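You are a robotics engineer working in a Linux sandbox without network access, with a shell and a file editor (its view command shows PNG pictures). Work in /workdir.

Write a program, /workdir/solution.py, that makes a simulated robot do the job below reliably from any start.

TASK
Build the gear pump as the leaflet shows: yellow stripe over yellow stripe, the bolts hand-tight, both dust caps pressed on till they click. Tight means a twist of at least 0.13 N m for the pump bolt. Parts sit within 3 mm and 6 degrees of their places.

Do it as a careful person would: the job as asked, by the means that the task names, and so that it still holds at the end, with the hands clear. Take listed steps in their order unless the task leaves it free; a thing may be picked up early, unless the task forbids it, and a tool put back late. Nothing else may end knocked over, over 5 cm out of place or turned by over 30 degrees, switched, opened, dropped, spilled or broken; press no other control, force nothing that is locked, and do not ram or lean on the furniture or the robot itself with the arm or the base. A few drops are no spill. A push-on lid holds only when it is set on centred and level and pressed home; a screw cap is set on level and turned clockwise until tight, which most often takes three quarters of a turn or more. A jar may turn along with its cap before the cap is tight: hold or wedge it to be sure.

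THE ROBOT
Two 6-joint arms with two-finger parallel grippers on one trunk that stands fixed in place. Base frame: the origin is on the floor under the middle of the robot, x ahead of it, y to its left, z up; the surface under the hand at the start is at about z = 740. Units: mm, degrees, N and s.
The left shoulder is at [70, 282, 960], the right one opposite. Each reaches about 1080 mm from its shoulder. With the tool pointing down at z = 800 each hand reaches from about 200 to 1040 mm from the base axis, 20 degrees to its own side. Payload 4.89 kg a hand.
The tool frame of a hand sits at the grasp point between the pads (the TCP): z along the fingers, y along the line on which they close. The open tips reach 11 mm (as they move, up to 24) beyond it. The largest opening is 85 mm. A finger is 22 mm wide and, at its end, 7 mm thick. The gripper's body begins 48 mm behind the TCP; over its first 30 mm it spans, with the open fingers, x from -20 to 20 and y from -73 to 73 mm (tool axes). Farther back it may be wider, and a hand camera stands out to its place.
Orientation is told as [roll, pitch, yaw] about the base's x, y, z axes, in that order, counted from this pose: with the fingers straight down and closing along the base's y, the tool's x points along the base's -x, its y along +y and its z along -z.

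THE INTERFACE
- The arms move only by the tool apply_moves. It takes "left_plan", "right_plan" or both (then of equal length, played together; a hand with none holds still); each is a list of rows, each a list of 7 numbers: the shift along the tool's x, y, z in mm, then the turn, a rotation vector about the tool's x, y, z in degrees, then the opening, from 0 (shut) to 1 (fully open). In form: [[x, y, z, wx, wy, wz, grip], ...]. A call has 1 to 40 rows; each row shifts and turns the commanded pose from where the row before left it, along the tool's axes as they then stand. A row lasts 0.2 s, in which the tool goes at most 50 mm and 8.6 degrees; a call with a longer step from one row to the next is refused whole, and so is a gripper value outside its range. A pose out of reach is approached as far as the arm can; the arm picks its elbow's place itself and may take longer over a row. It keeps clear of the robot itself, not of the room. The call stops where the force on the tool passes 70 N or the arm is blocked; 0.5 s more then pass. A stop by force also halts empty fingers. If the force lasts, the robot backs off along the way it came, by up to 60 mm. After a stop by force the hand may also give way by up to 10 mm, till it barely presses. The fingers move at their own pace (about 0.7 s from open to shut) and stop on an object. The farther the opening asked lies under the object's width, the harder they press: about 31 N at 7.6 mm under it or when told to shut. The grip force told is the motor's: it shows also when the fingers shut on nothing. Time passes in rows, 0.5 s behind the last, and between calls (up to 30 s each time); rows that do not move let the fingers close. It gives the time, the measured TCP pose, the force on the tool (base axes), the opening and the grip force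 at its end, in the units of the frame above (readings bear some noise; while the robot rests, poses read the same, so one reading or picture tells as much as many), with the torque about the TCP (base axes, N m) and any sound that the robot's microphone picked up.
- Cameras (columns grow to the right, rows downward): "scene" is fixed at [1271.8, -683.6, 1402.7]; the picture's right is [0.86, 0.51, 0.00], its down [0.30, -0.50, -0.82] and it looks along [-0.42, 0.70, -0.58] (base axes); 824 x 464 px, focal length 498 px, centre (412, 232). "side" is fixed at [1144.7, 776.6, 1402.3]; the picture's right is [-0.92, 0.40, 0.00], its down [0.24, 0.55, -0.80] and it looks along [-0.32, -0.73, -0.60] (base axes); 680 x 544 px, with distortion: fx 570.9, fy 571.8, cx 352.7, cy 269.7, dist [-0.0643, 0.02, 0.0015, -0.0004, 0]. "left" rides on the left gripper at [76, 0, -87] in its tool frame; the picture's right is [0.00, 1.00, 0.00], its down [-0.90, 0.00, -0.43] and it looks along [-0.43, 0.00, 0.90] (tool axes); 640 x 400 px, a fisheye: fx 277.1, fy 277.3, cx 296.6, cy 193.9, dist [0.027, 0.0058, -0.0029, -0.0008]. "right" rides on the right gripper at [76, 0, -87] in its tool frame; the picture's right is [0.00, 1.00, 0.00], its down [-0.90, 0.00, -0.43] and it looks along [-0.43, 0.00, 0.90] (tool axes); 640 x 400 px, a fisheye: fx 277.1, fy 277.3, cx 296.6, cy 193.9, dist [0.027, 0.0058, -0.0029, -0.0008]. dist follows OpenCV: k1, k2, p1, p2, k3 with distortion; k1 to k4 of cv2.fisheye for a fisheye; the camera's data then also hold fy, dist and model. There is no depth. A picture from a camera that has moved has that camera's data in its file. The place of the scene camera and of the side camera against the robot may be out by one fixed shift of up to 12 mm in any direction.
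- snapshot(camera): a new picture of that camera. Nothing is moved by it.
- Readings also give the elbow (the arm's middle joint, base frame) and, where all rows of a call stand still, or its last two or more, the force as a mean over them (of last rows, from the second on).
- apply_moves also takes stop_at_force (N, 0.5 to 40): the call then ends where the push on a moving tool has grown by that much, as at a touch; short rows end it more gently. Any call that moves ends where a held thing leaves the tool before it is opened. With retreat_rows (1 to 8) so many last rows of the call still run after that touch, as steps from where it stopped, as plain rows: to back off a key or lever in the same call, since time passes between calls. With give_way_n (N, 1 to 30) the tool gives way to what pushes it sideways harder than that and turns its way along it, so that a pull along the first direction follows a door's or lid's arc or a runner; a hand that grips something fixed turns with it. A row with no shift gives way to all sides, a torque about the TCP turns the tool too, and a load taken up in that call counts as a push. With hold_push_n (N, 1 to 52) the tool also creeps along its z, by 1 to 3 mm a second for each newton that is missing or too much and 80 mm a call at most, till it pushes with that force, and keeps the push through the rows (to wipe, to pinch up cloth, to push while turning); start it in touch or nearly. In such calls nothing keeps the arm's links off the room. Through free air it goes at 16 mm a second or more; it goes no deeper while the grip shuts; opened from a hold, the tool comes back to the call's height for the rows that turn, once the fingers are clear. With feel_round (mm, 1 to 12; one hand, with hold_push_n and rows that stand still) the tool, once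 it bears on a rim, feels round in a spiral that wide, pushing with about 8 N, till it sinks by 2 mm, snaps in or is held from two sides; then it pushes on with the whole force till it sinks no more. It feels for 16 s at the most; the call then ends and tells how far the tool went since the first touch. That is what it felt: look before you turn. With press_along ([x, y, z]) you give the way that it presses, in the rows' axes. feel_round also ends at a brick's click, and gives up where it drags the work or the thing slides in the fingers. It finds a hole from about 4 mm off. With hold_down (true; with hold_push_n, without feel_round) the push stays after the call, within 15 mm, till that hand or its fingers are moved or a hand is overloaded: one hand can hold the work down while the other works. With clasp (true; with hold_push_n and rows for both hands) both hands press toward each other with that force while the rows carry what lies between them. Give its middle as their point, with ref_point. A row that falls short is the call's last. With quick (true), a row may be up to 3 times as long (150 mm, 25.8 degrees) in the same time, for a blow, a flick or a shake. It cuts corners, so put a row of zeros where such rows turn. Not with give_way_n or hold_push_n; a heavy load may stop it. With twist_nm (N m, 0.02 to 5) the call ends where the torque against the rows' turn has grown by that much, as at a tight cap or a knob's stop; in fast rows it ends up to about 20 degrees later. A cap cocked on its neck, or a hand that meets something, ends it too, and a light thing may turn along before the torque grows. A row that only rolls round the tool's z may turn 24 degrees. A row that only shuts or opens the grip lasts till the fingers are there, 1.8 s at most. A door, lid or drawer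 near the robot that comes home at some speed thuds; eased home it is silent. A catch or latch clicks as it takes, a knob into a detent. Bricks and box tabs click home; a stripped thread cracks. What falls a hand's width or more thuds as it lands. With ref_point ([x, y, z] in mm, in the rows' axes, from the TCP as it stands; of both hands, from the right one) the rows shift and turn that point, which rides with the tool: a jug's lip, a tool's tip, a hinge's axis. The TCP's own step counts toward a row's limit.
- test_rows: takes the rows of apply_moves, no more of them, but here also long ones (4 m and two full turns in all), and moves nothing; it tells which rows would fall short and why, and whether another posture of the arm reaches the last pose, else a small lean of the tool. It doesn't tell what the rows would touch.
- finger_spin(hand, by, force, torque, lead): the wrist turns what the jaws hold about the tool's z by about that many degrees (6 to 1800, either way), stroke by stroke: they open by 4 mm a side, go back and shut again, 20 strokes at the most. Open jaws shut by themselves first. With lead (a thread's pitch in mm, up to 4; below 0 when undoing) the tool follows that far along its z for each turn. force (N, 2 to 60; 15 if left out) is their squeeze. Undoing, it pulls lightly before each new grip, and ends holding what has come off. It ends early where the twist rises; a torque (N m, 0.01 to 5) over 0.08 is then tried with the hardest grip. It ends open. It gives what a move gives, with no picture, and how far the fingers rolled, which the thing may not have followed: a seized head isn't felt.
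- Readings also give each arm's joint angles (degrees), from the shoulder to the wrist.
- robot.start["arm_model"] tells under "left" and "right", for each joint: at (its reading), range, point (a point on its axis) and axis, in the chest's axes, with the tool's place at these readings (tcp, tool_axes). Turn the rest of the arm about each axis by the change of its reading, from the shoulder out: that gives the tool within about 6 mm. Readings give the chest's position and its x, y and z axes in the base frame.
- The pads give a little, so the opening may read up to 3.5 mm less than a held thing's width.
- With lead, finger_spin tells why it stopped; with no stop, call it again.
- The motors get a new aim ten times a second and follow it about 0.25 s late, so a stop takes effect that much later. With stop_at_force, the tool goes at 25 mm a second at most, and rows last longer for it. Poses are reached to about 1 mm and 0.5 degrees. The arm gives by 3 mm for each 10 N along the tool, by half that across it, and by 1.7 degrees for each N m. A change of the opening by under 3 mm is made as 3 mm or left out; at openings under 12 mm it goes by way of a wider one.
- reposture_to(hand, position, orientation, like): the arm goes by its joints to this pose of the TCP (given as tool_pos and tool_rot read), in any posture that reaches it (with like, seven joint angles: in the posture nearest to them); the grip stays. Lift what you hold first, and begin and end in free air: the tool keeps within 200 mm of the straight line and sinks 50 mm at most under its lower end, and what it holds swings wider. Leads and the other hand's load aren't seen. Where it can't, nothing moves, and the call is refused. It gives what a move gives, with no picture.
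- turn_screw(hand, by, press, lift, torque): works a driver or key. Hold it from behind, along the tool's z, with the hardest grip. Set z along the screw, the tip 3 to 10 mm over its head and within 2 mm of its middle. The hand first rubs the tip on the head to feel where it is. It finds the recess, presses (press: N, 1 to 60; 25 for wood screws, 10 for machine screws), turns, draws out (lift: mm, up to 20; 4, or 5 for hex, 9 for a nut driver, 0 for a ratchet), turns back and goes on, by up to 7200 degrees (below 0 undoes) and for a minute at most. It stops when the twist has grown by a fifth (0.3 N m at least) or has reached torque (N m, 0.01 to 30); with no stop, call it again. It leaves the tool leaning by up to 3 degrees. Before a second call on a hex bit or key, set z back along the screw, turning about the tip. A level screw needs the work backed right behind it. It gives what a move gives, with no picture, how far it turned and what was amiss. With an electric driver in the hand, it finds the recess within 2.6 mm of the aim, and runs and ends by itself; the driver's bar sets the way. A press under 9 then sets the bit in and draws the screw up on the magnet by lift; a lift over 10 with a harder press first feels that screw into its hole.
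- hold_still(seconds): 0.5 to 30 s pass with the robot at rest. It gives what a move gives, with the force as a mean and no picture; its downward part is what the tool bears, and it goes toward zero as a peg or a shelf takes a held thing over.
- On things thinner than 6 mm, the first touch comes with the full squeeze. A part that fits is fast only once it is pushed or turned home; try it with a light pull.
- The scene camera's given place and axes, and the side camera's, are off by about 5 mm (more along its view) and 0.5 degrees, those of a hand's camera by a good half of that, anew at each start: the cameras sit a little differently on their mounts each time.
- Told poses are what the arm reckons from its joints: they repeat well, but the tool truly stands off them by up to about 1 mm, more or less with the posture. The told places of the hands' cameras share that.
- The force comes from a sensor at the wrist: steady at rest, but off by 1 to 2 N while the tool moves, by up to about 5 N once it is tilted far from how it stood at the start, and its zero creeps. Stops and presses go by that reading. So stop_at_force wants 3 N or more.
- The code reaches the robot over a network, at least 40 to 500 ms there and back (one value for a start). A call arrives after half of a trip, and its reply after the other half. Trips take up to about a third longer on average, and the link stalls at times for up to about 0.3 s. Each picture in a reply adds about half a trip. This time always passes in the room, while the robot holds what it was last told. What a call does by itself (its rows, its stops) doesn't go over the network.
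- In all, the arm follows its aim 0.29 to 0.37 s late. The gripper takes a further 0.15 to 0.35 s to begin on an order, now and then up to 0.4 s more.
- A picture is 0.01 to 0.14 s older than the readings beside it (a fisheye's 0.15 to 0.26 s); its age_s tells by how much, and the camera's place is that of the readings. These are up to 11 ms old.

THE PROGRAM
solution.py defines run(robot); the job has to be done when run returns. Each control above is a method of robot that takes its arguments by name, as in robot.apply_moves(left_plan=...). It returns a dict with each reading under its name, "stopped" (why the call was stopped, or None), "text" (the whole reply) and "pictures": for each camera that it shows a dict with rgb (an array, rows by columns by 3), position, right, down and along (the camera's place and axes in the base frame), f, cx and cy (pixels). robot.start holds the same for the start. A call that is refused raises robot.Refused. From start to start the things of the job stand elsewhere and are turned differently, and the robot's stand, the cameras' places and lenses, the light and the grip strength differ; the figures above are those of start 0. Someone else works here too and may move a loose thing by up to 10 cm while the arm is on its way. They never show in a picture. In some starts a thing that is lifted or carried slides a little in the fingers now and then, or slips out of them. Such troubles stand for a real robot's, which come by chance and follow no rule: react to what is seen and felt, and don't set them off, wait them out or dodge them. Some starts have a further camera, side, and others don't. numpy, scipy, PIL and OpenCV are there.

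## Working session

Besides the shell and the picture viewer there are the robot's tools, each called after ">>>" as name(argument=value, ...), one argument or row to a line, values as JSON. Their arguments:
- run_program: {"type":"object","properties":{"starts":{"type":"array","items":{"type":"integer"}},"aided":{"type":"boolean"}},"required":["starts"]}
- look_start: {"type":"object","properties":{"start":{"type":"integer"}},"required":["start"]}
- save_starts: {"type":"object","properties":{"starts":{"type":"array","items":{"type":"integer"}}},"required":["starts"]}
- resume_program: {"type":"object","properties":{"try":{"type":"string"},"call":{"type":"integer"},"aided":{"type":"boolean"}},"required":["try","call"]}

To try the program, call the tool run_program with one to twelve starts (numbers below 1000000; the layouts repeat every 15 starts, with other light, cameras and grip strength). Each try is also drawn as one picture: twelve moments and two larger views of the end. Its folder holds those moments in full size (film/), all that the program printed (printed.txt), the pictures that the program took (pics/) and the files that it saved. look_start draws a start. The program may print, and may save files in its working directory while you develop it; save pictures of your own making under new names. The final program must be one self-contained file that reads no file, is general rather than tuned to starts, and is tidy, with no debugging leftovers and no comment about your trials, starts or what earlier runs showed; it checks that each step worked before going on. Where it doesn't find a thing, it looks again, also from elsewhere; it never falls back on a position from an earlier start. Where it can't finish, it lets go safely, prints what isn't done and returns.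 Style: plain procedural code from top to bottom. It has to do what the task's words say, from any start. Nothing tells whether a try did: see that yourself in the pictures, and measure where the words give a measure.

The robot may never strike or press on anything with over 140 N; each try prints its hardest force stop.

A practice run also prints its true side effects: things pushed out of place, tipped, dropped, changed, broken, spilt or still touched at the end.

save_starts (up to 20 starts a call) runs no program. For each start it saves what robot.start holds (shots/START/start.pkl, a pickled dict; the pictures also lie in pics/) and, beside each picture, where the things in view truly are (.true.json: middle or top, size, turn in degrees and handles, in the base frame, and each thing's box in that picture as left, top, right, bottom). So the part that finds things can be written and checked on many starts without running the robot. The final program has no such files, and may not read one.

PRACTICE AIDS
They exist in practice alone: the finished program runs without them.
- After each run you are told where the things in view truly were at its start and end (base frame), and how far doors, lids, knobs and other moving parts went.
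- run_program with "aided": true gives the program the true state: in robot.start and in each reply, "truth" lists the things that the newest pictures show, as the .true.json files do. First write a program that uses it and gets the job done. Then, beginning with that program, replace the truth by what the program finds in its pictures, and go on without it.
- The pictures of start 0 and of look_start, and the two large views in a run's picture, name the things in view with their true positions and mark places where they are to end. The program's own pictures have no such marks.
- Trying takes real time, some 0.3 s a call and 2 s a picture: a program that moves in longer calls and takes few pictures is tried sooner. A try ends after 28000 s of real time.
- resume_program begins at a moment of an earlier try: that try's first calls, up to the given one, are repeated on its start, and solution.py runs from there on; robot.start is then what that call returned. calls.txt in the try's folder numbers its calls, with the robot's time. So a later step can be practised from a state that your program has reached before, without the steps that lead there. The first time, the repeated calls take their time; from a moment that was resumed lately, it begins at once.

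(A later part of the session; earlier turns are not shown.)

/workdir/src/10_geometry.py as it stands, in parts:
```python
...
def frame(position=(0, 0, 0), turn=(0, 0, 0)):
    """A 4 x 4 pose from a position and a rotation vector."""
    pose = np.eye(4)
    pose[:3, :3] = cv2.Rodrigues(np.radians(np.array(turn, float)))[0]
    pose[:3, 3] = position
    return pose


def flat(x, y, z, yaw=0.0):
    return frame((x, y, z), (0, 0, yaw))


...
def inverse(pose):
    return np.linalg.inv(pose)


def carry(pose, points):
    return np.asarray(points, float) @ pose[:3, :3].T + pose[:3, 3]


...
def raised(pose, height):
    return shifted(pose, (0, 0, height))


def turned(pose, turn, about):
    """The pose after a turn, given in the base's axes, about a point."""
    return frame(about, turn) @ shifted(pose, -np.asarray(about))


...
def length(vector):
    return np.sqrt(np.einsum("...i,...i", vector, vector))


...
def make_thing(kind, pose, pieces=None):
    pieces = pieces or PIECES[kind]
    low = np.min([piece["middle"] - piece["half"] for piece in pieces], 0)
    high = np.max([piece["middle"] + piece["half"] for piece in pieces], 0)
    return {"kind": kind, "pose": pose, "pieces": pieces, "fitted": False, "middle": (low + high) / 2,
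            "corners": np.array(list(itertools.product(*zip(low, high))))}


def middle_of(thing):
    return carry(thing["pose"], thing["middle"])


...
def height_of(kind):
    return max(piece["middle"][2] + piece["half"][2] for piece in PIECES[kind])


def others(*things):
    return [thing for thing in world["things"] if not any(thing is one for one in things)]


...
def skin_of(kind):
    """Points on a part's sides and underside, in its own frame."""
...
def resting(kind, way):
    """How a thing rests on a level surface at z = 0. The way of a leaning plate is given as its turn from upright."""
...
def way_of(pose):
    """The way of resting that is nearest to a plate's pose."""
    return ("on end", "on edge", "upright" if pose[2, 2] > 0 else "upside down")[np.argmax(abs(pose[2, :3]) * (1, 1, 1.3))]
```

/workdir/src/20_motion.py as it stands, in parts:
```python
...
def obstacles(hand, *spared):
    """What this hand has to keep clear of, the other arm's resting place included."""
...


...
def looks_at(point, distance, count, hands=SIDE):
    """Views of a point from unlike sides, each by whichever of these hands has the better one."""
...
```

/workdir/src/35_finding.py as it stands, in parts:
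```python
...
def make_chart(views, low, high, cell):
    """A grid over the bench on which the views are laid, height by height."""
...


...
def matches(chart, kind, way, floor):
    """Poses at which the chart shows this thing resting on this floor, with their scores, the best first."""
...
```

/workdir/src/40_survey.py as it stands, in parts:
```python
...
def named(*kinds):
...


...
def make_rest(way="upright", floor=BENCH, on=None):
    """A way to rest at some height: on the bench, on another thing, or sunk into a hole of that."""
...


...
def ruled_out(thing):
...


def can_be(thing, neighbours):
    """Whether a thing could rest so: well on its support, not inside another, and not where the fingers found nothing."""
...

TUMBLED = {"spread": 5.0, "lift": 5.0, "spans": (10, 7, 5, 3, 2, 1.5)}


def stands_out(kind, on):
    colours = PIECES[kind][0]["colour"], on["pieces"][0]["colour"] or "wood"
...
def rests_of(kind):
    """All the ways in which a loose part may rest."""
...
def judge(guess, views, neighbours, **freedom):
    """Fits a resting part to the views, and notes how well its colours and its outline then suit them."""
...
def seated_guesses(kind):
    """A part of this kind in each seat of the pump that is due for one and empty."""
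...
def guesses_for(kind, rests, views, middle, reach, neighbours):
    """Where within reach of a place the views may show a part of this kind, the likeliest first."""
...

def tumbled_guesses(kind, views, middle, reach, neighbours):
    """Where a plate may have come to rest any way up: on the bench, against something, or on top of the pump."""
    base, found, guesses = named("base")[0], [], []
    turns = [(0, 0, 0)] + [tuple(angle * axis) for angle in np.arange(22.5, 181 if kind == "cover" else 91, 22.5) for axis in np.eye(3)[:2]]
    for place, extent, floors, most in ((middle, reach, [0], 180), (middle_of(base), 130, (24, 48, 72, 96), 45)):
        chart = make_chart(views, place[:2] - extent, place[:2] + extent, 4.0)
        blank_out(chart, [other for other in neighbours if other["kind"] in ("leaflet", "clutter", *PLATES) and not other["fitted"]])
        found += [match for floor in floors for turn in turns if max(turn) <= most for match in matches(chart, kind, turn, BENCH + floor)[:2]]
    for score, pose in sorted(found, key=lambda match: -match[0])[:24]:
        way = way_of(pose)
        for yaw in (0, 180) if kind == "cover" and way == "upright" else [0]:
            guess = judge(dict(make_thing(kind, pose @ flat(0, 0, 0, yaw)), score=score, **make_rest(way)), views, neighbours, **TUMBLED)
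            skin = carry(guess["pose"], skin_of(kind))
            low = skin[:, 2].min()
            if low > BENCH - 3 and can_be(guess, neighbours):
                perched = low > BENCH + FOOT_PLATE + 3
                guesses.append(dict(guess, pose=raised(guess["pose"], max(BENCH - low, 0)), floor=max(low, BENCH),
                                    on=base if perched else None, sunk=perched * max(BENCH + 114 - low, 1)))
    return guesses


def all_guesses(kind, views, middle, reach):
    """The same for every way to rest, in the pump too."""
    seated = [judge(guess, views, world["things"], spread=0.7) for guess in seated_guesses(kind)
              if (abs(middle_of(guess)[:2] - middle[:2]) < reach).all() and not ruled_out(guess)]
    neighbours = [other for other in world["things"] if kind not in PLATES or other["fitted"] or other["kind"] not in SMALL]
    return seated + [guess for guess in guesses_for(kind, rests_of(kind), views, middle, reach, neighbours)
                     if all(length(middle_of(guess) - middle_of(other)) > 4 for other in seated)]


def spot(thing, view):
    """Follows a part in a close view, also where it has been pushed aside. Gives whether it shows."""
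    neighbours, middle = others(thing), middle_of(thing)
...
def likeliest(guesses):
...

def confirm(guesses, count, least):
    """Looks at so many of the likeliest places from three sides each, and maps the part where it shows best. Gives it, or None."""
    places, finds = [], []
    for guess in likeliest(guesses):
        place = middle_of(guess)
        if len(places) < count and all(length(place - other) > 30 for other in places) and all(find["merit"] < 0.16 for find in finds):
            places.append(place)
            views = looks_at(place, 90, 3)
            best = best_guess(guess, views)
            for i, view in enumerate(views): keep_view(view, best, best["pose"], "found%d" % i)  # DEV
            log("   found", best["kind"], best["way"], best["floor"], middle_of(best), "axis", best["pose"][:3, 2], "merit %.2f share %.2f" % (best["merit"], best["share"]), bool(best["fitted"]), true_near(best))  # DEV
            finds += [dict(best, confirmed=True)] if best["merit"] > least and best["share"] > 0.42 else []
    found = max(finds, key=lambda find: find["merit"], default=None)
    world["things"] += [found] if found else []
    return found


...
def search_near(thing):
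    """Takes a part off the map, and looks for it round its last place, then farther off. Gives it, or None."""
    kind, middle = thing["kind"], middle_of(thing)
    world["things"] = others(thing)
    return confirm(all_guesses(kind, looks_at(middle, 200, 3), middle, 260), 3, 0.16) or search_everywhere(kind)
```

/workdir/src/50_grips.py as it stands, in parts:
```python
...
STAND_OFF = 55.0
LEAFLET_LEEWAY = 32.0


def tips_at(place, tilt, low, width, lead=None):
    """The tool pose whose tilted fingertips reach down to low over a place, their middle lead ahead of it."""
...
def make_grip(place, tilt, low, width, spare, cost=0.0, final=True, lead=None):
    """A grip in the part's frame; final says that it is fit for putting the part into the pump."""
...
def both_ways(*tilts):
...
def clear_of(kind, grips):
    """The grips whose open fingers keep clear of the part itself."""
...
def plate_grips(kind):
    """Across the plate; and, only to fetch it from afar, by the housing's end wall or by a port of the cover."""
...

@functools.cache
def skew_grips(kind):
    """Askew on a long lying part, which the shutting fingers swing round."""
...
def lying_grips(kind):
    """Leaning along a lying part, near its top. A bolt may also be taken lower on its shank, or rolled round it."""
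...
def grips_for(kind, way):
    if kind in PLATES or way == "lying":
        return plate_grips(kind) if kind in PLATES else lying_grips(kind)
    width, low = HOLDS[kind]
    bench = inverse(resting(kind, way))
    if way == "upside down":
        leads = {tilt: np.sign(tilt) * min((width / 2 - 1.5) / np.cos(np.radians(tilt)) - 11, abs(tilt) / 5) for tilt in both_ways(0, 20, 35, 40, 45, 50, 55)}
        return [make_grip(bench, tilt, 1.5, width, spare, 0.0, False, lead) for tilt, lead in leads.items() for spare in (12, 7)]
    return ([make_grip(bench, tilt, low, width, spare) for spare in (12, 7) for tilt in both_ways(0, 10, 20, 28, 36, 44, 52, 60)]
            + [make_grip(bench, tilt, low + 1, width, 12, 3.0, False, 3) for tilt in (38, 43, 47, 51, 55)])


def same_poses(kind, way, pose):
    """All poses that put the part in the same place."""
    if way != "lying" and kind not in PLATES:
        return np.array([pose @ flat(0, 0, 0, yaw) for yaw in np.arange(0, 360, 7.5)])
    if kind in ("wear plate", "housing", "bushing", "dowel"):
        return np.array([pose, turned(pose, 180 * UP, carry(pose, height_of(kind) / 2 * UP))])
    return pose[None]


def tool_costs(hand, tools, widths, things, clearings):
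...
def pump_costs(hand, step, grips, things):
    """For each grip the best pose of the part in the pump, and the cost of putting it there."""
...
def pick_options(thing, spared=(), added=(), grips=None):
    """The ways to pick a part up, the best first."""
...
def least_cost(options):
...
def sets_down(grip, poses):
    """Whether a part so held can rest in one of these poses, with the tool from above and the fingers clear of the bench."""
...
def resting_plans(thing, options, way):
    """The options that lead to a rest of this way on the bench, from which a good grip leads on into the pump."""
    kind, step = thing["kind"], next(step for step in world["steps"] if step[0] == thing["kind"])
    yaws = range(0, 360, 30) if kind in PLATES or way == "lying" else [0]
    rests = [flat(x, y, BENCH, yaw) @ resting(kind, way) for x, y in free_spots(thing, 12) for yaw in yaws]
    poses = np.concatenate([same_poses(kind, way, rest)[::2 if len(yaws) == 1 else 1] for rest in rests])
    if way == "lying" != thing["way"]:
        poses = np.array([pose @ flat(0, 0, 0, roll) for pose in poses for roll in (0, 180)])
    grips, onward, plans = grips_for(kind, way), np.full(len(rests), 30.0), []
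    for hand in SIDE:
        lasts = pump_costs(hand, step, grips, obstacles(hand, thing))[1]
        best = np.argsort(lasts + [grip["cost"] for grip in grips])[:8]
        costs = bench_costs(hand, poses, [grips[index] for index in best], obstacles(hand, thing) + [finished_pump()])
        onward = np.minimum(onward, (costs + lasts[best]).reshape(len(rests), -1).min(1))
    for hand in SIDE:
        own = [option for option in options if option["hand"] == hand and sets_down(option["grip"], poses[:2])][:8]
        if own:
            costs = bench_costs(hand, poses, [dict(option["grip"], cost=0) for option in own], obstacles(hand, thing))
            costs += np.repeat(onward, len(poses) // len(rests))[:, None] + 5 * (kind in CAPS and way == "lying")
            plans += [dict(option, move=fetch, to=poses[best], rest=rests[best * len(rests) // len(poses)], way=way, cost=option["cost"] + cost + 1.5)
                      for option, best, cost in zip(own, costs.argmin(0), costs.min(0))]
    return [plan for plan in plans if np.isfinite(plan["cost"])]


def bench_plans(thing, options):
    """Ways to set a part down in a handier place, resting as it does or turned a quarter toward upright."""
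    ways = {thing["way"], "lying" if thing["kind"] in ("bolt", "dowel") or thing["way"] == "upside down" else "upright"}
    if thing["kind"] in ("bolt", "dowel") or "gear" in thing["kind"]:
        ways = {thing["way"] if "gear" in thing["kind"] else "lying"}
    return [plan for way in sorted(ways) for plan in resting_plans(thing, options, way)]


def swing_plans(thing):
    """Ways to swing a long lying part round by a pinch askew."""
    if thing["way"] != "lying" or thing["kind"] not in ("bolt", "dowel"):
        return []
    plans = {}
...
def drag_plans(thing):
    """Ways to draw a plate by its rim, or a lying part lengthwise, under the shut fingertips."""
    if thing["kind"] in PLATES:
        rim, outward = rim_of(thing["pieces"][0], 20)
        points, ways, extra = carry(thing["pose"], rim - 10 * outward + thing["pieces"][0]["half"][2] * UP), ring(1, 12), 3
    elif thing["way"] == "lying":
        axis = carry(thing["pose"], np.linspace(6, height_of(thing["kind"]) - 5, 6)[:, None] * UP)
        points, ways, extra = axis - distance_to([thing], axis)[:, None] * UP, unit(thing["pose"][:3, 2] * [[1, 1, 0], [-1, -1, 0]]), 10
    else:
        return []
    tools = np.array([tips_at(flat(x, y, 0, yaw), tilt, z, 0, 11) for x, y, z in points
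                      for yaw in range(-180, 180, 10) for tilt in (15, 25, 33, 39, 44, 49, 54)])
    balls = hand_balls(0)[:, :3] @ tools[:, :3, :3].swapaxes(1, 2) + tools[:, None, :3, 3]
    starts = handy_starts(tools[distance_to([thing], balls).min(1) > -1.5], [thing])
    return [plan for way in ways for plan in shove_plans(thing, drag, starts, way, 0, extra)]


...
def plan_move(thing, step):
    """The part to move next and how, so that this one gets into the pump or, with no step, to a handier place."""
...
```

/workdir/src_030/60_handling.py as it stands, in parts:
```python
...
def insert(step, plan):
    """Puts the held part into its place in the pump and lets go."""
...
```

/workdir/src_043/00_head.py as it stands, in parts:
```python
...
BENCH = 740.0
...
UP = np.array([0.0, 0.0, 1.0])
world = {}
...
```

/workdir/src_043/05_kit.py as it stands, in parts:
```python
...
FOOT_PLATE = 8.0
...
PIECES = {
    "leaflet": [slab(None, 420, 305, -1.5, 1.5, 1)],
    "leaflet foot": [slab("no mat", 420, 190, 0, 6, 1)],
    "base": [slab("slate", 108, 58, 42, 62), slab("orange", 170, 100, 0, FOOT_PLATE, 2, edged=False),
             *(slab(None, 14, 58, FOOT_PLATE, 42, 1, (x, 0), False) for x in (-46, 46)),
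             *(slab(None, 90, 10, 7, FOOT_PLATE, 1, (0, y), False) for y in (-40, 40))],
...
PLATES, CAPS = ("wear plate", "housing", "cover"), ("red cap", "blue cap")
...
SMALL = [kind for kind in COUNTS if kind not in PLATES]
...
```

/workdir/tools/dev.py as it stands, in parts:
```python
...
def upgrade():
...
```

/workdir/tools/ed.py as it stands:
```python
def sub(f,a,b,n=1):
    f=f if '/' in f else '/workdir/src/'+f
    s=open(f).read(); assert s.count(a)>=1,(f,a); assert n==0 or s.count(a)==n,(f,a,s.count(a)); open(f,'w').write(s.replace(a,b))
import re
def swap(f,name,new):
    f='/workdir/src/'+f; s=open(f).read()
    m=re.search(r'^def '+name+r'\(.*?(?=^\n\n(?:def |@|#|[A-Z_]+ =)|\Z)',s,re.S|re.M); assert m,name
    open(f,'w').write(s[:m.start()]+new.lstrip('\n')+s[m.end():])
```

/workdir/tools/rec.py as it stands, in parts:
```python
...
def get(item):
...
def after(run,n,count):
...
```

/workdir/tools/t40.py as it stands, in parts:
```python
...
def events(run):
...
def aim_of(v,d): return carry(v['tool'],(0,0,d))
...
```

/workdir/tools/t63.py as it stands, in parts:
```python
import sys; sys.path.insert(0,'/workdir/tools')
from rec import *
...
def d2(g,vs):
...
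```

```bash
cd /workdir; cat > /tmp/e3.py <<'EOF'
import sys; sys.path.insert(0,'/workdir/tools')
from ed import *
swap('40_survey.py','tumbled_guesses','''
def tumbled_guesses(kind, views, middle, reach, neighbours):
    """Where a plate may have come to rest any way up: on the bench, against something, or on top of the pump."""
    base, found, guesses = named("base")[0], [], []
    turns = [(0, 0, 0)] + [tuple(angle * axis) for angle in np.arange(22.5, 181 if kind == "cover" else 91, 22.5) for axis in np.eye(3)[:2]]
    for place, extent, floors, most in ((middle, reach, [0], 180), (middle_of(base), 130, (24, 48, 72, 96), 45)):
        chart = make_chart(views, place[:2] - extent, place[:2] + extent, 4.0)
        for floor, turn in itertools.product(floors, [turn for turn in turns if max(turn) <= most]):
            alike = [dict(make_thing(kind, pose), score=score, **make_rest(way_of(pose))) for score, pose in matches(chart, kind, turn, BENCH + floor)[:20]]
            found += [guess for guess in alike if can_be(guess, neighbours)][:2]
    for first in sorted(found, key=lambda guess: -guess["score"])[:24]:
        other = first["pose"] @ flat(0, 0, 0, 180) if first["way"] == "upright" else turned(first["pose"], 180 * UP, carry(first["pose"], 14 * UP))
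        for pose in (first["pose"], other)[:1 + (kind == "cover")]:
            guess = judge(dict(first, pose=pose), views, neighbours, spread=5, lift=5, spans=(10, 7, 5, 3, 2, 1.5))
            low = carry(guess["pose"], skin_of(kind))[:, 2].min()
            if low > BENCH - 3 and can_be(guess, neighbours):
                perch = {"on": base, "sunk": max(BENCH + 114 - low, 1)} if low > BENCH + FOOT_PLATE + 3 else {}
                guesses.append(dict(guess, pose=raised(guess["pose"], max(BENCH - low, 0)), floor=max(low, BENCH), **perch))
    return guesses
''')
sub('40_survey.py','''
TUMBLED = {"spread": 5.0, "lift": 5.0, "spans": (10, 7, 5, 3, 2, 1.5)}

''','')
EOF
python /tmp/e3.py; (python tools/t63.py 100 101 93 96 98 > /tmp/o1 2>&1 &  python tools/t63.py 103 90 92 94 95 97 99 > /tmp/o2 2>&1; wait); cat /tmp/o1 /tmp/o2
```

```text
100 housing 5s 17 upright f0 sc0.42 m0.51 s0.94 e1 t43/138 | upright f0 sc0.34 m0.48 s0.89 e1 t42/138 | upright f10 sc0.27 m0.07 s0.33 e18 t7/138 | upright f20 sc0.28 m0.06 s0.26 e7 t15/138
101 housing 5s 18 upright f99 sc0.59 m0.68 s0.98 e1 t0/0 | upright f99 sc0.44 m0.68 s0.98 e1 t0/0 | on edge f0 sc0.28 m0.41 s0.85 e86 t80/0 | on edge f0 sc0.30 m0.27 s0.56 e85 t92/0
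93 housing 5s 17 upright f58 sc0.46 m0.55 s0.94 e1 t27/27 | upright f58 sc0.40 m0.54 s0.92 e1 t27/27 | on edge f0 sc0.29 m0.18 s0.56 e71 t76/27 | upright f59 sc0.49 m0.14 s0.37 e14 t17/27
96 housing 5s 18 upright f99 sc0.64 m0.76 s0.98 e1 t0/0 | upright f99 sc0.50 m0.76 s0.99 e1 t1/0 | on edge f0 sc0.31 m0.39 s0.82 e84 t81/0 | upright f2 sc0.23 m0.27 s0.67 e90 t19/0
98 wear plate 5s 23 upright f63 sc0.64 m0.76 s0.97 e1 t24/24 | upright f53 sc0.50 m0.30 s0.50 e3 t33/24 | upright f69 sc0.57 m0.24 s0.43 e2 t19/24 | upright f65 sc0.50 m0.22 s0.43 e2 t32/24
103 cover 11s 36 on edge f0 sc0.55 m0.46 s0.77 e1 t90/90 | on edge f0 sc0.55 m0.39 s0.65 e14 t90/90 | on edge f0 sc0.39 m0.21 s0.38 e8 t105/90 | upside down f0 sc0.33 m0.11 s0.32 e19 t135/90
90 cover 11s 35 upside down f0 sc0.41 m0.43 s0.88 e2 t165/165 | upside down f0 sc0.41 m0.43 s0.88 e2 t165/165 | upside down f0 sc0.41 m0.42 s0.87 e2 t165/165 | upside down f0 sc0.41 m0.42 s0.87 e2 t165/165
92 cover 10s 31 on edge f0 sc0.35 m0.43 s0.74 e1 t92/90 | on edge f0 sc0.33 m0.42 s0.74 e2 t92/90 | on end f0 sc0.34 m0.09 s0.51 e39 t66/90 | on end f0 sc0.25 m0.08 s0.35 e32 t116/90
94 cover 10s 30 on edge f0 sc0.28 m0.34 s0.81 e1 t90/90 | on edge f0 sc0.37 m0.34 s0.80 e1 t90/90 | on edge f0 sc0.28 m0.27 s0.62 e15 t90/90 | on edge f0 sc0.37 m0.26 s0.61 e15 t90/90
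95 cover 10s 30 upside down f0 sc0.37 m0.36 s0.88 e1 t164/165 | upside down f5 sc0.40 m0.23 s0.68 e8 t173/165 | upside down f5 sc0.40 m0.23 s0.68 e8 t173/165 | upside down f6 sc0.40 m0.23 s0.68 e8 t174/165
97 cover 10s 42 upside down f0 sc0.45 m0.49 s0.97 e1 t180/180 | upside down f0 sc0.45 m0.49 s0.97 e1 t180/180 | upside down f0 sc0.45 m0.49 s0.96 e1 t180/180 | upside down f0 sc0.45 m0.49 s0.96 e1 t180/180
99 cover 10s 23 upside down f0 sc0.38 m0.45 s0.91 e1 t180/180 | upside down f0 sc0.38 m0.45 s0.91 e1 t180/180 | upside down f0 sc0.38 m0.42 s0.88 e1 t180/180 | upside down f0 sc0.38 m0.42 s0.88 e1 t180/180
```

View /workdir/view/a103.png

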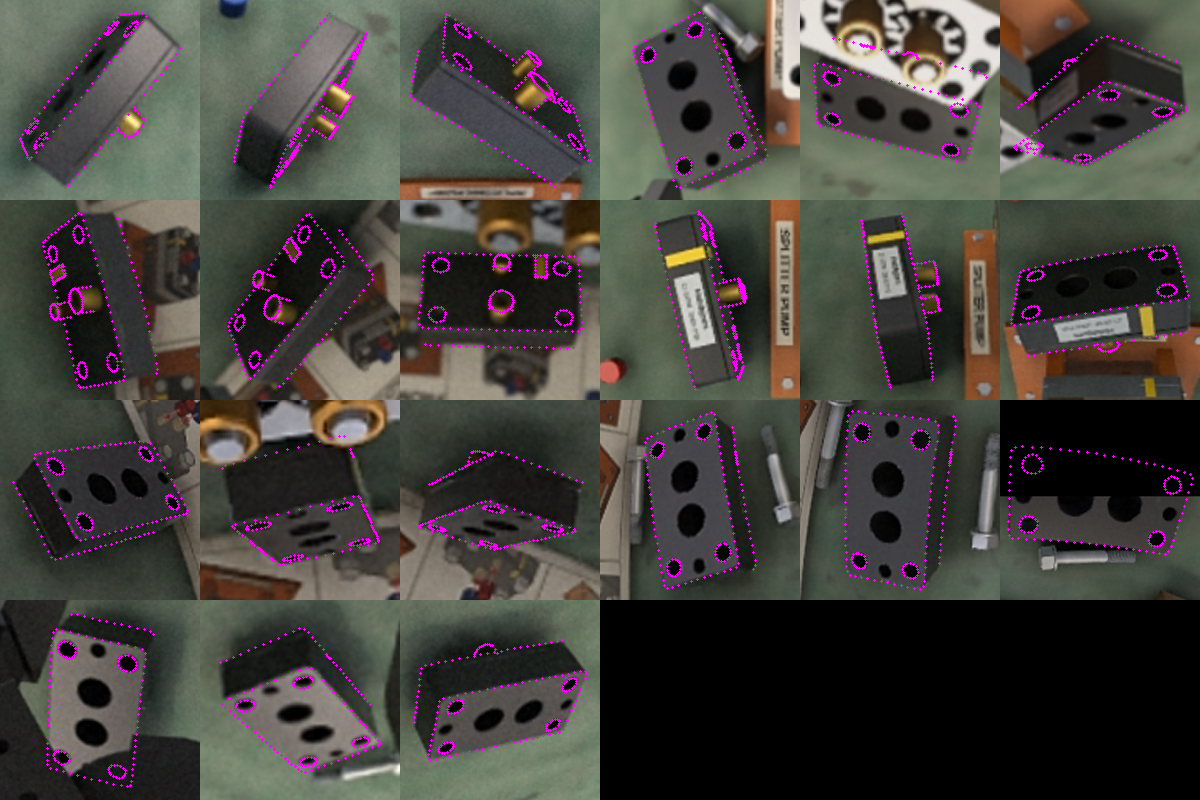

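```bash
cd /workdir; cat > /tmp/e4.py <<'EOF'
import sys; sys.path.insert(0,'/workdir/tools')
from ed import *
swap('40_survey.py','all_guesses','''
def all_guesses(kind, views, middle, reach):
    """The same for every way to rest, in the pump too."""
    seated = [judge(guess, views, world["things"], spread=0.7) for guess in seated_guesses(kind)
              if (abs(middle_of(guess)[:2] - middle[:2]) < reach).all() and not ruled_out(guess)]
    neighbours = [other for other in world["things"] if kind not in PLATES or other["fitted"] or other["kind"] not in SMALL]
    guesses = guesses_for(kind, rests_of(kind), views, middle, reach, neighbours)
    if kind in PLATES and not any(guess["merit"] > 0.3 and guess["share"] > 0.7 for guess in seated + guesses):
        guesses += tumbled_guesses(kind, views, middle, reach + 50, neighbours)
    return seated + [guess for guess in guesses if all(length(middle_of(guess) - middle_of(other)) > 4 for other in seated)]
''')
sub('40_survey.py','''def confirm(guesses''','''def looks_round(guess):
    """Close views of a guessed part from three sides, with the arm kept clear of it."""
    world["things"].append(dict(guess, kind="unknown"))
    try:
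        return looks_at(middle_of(guess), 90, 3)
    finally:
        world["things"] = others(*named("unknown"))


def confirm(guesses''')
sub('40_survey.py','views = looks_at(place, 90, 3)','views = looks_round(guess)')
sub('50_grips.py','''@functools.cache
def skew_grips(kind):''','''def turning_grips(kind, way):
    """Across a plate that is not right side up. Those that lean far serve for a quarter turn: on to its end, and from there upright."""
    rest, body = resting(kind, way), PIECES[kind][0]
    size = 2 * abs(rest[:3, :3]) @ body["half"]
    top, grips = carry(rest, body["middle"])[2] + size[2] / 2, []
    stations = {"on end": [0], "on edge": (-30, 30), "upside down": (-25, 0, 25)}[way]
    for x, yaw, tilt, spare in itertools.product(stations, (0, 180), both_ways(0, 18, 36, 41, 46, 51, 56), (9, 6)):
        place, low = inverse(rest) @ flat(x, 0, 0, yaw), top - min(size[2] - 4, 30)
        grips.append(make_grip(place, tilt, low, size[1], spare, (x / 30) ** 2 + 2 * (abs(tilt) < 30), False, np.sign(tilt) * min(size[0] / 12, 6)))
    return clear_of(kind, grips)


@functools.cache
def skew_grips(kind):''')
sub('50_grips.py','''    if kind in PLATES or way == "lying":
        return plate_grips(kind) if kind in PLATES else lying_grips(kind)
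''','''    if kind in PLATES:
        return plate_grips(kind) if way == "upright" else turning_grips(kind, way)
    if way == "lying":
        return lying_grips(kind)
''')
swap('50_grips.py','same_poses','''
def same_poses(kind, way, pose):
    """All poses that put the part in the same place. The cover's stripe is told only when it is upright."""
    if kind in PLATES:
        return pose[None] if (kind, way) == ("cover", "upright") else np.array([pose, pose @ flat(0, 0, 0, 180)])
    if way != "lying":
        return np.array([pose @ flat(0, 0, 0, yaw) for yaw in np.arange(0, 360, 7.5)])
    return np.array([pose, pose @ frame(height_of(kind) * UP, (180, 0, 0))]) if kind in ("bushing", "dowel") else pose[None]
''')
sub('50_grips.py','''        lasts = pump_costs(hand, step, grips, obstacles(hand, thing))[1]
        best = np.argsort(lasts + [grip["cost"] for grip in grips])[:8]
''','''        lasts = pump_costs(hand, step, grips, obstacles(hand, thing))[1]
        if kind in PLATES and way != "upright":
            further = same_poses(kind, "on end", raised(resting(kind, NEXT_WAY[way]), BENCH))
            lasts = np.array([(7 if way == "on end" else 14) + 6 * (not sets_down(grip, further)) for grip in grips])
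        best = np.argsort(lasts + [grip["cost"] for grip in grips])[:8]
''')
swap('50_grips.py','bench_plans','''
def bench_plans(thing, options):
    """Ways to set a part down in a handier place, resting as it does or turned a quarter toward upright."""
    kind, way = thing["kind"], thing["way"]
    if kind in PLATES:
        ways = {way, NEXT_WAY[way]}
    elif kind in ("bolt", "dowel"):
        ways = {"lying"}
    else:
        ways = {way} if "gear" in kind else {way, "lying" if way == "upside down" else "upright"}
    return [plan for way in sorted(ways) for plan in resting_plans(thing, options, way)]
''')
sub('50_grips.py','''LEAFLET_LEEWAY = 32.0
''','''LEAFLET_LEEWAY = 32.0
# How a plate is turned upright, a quarter at a time.
NEXT_WAY = {"upside down": "on end", "on edge": "on end", "on end": "upright", "upright": "upright"}
''')
sub('50_grips.py','''    if thing["kind"] in PLATES:
        rim, outward''','''    if thing["kind"] in PLATES and thing["way"] == "upright":
        rim, outward''')
EOF
python /tmp/e4.py; cat > tools/t64.py <<'EOF'
import sys; sys.path.insert(0,'/workdir/tools')
from rec import *
import dev
dev.log=lambda *a:None
from t40 import events,tru,aim_of
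from t63 import d2
for r in sys.argv[1:]:
    run='035_start'+r; n,kind=events(run)[-1]
    vs=after(run,n,3); upgrade(); t0=time.time(); mid=aim_of(vs[0],200)
    g=likeliest(all_guesses(kind,vs,mid,260))[0]; g['confirmed']=True; world['things'].append(g)
    print(r,kind,d2(g,vs),'%.0fs'%(time.time()-t0),flush=True)
    for i in range(5):
        t0=time.time()
        opts=pick_options(g)
        moved,plan=plan_move(g,world['steps'][0])
        if not plan: print('   NO PLAN',len(opts)); break
        print('   ',moved['kind'],moved['way'],'least %.1f'%least_cost(opts),plan['move'].__name__,plan['hand'],'tilt %.0f'%np.degrees(np.arccos(-plan['tool'][2,2])),'cost %.1f'%plan['cost'],plan.get('way',''),plan['to'][:3,3] if 'to' in plan else plan['shift'], 'tilt2 %.0f'%np.degrees(np.arccos(-(plan['to']@plan['grip']['tool'])[2,2])) if 'grip' in plan else '','%.0fs'%(time.time()-t0),flush=True)
        if plan['move'] is fit: break
        if plan['move'] is fetch: moved.update(make_rest(plan['way']),pose=plan['rest'])
        elif plan['move'] is slide_leaflet: world['things']=others(*named('leaflet foot','leaflet'))+plan['stand']
        else: moved['pose']=plan['to']
        world['busy']=plan['hand']
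EOF
(python tools/t64.py 100 101 93 96 98 103 > /tmp/o1 2>&1 &  python tools/t64.py  90 92 94 95 97 99 > /tmp/o2 2>&1; wait); cat /tmp/o1 /tmp/o2
```

```text
100 housing upright f0 sc0.42 m0.51 s0.94 e1 t43/138 6s
    housing upright least 0.5 fit left tilt 15 cost 1.6  [840.02  99.58 809.83] tilt2 28 1s
101 housing upright f99 sc0.59 m0.68 s0.98 e1 t0/0 7s
    housing upright least 0.6 fit left tilt 28 cost 2.0  [860.33   0.53 809.63] tilt2 28 1s
93 housing upright f58 sc0.46 m0.55 s0.94 e1 t27/27 7s
    housing upright least 1.1 fit left tilt 44 cost 2.3  [859.79  99.51 809.7 ] tilt2 20 0s
96 housing upright f99 sc0.64 m0.76 s0.98 e1 t0/0 7s
    housing upright least 0.5 fit right tilt 28 cost 1.7  [859.73   0.16 810.18] tilt2 28 1s
98 wear plate upright f63 sc0.64 m0.76 s0.97 e1 t24/24 6s
    wear plate upright least 0.4 fit right tilt 14 cost 1.2  [859.92 -99.96 802.27] tilt2 10 1s
103 cover on edge f0 sc0.55 m0.45 s0.77 e1 t90/90 13s
    cover on edge least 1.4 fetch right tilt 36 cost 12.3 on end [ 606. -250.  794.] tilt2 54 3s
    cover on end least 0.4 fetch right tilt 56 cost 4.9 upright [620.   0. 740.] tilt2 34 3s
    cover upright least 0.1 fit left tilt 20 cost 1.2  [839.86  98.96 832.07] tilt2 20 1s
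90 cover upside down f0 sc0.43 m0.42 s0.86 e2 t165/165 14s
    cover upside down least 3.2 fetch left tilt 41 cost 13.8 on end [ 627.   -162.88  794.  ] tilt2 34 2s
    cover on end least 0.4 fetch right tilt 36 cost 5.1 upright [ 620. -400.  740.] tilt2 54 2s
    cover upright least 0.3 fit right tilt 28 cost 1.2  [859.94   0.12 832.37] tilt2 28 1s
92 cover on edge f0 sc0.36 m0.43 s0.74 e1 t92/90 13s
    cover on edge least inf sweep right tilt 40 cost 89.5  [1081.98  -90.6   769.78]  2s
    cover on edge least inf sweep right tilt 52 cost 91.3  [1097.   -116.57  769.78]  1s
    cover on edge least inf sweep right tilt 40 cost 92.0  [1123.   -131.55  769.78]  1s
   NO PLAN 0
94 cover on edge f0 sc0.28 m0.34 s0.80 e1 t90/90 13s
    cover on edge least 1.7 fetch left tilt 56 cost 12.5 on end [613.   462.12 794.  ] tilt2 34 3s
    cover on end least 0.4 fetch left tilt 56 cost 4.8 upright [ 620. -225.  740.] tilt2 34 2s
    cover upright least 0.3 fit right tilt 20 cost 1.2  [840.1   -0.16 832.63] tilt2 20 1s
95 cover upside down f0 sc0.39 m0.35 s0.86 e1 t164/165 13s
    cover upside down least 1.7 fetch left tilt 40 cost 12.4 on end [607.88 143.   794.  ] tilt2 34 3s
    cover on end least 0.4 fetch left tilt 56 cost 4.8 upright [620. 150. 740.] tilt2 34 3s
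    cover upright least 0.1 fit left tilt 10 cost 1.0  [840.05  99.92 832.4 ] tilt2 10 2s
97 cover upside down f0 sc0.44 m0.49 s0.97 e1 t180/180 15s
    cover upside down least 0.7 fetch right tilt 46 cost 13.4 on end [ 634. -450.  794.] tilt2 44 5s
    cover on end least 0.4 fetch right tilt 36 cost 5.3 upright [620. 250. 740.] tilt2 54 2s
    cover upright least 0.3 fit right tilt 10 cost 1.3  [859.58 -99.8  832.33] tilt2 10 1s
99 cover upside down f0 sc0.43 m0.45 s0.91 e1 t180/180 16s
    cover upside down least inf sweep left tilt 25 cost 8.8  [900.11 183.75 782.07]  16s
    cover upside down least 0.6 fetch left tilt 36 cost 11.7 on end [870. 436. 794.] tilt2 54 3s
    cover on end least 0.5 fetch left tilt 36 cost 5.5 upright [870. 450. 740.] tilt2 54 2s
    cover upright least 0.2 fit left tilt 20 cost 1.1  [860.03  49.69 832.76] tilt2 20 1s
```

```bash
cd /workdir; cat > /tmp/e5.py <<'EOF'
import sys; sys.path.insert(0,'/workdir/tools')
from ed import *
sub('40_survey.py','''def looks_round(guess):
    """Close views of a guessed part from three sides, with the arm kept clear of it."""''','''def looks_round(guess, distance):
    """Views of a guessed part from three sides, with the arm kept clear of it."""''')
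sub('40_survey.py','looks_at(middle_of(guess), 90, 3)','looks_at(middle_of(guess), distance, 3)')
sub('40_survey.py','looks_round(guess)\n','looks_round(guess, 90)\n')
sub('40_survey.py','all_guesses(kind, looks_at(middle, 200, 3), middle, 260)','all_guesses(kind, looks_round(thing, 200), middle, 260)')
EOF
python /tmp/e5.py; echo '{"inject": {"all": 0, "wear plate": 1, "housing": 1, "cover": 1}, "near": 70, "stop": 11}' > dev.json; python build.py; python -m pyflakes solution.py 2>&1 | head; grep -n "PATIENCE" solution.py
```

```text
2469 lines
python3.13: No module named pyflakes
2077:PATIENCE = 6
2187:        if any(world["troubles"].count(trouble) >= PATIENCE for trouble in world["troubles"]):
2206:        if not awkward or len(world["troubles"]) > PATIENCE:
2420:    global PATIENCE
2424:    PATIENCE, DEV["armed"] = 2, int(RNG.uniform() < DEV["inject"].get(step[0], DEV["inject"]["all"])) * DEV.get("again", 1)
```

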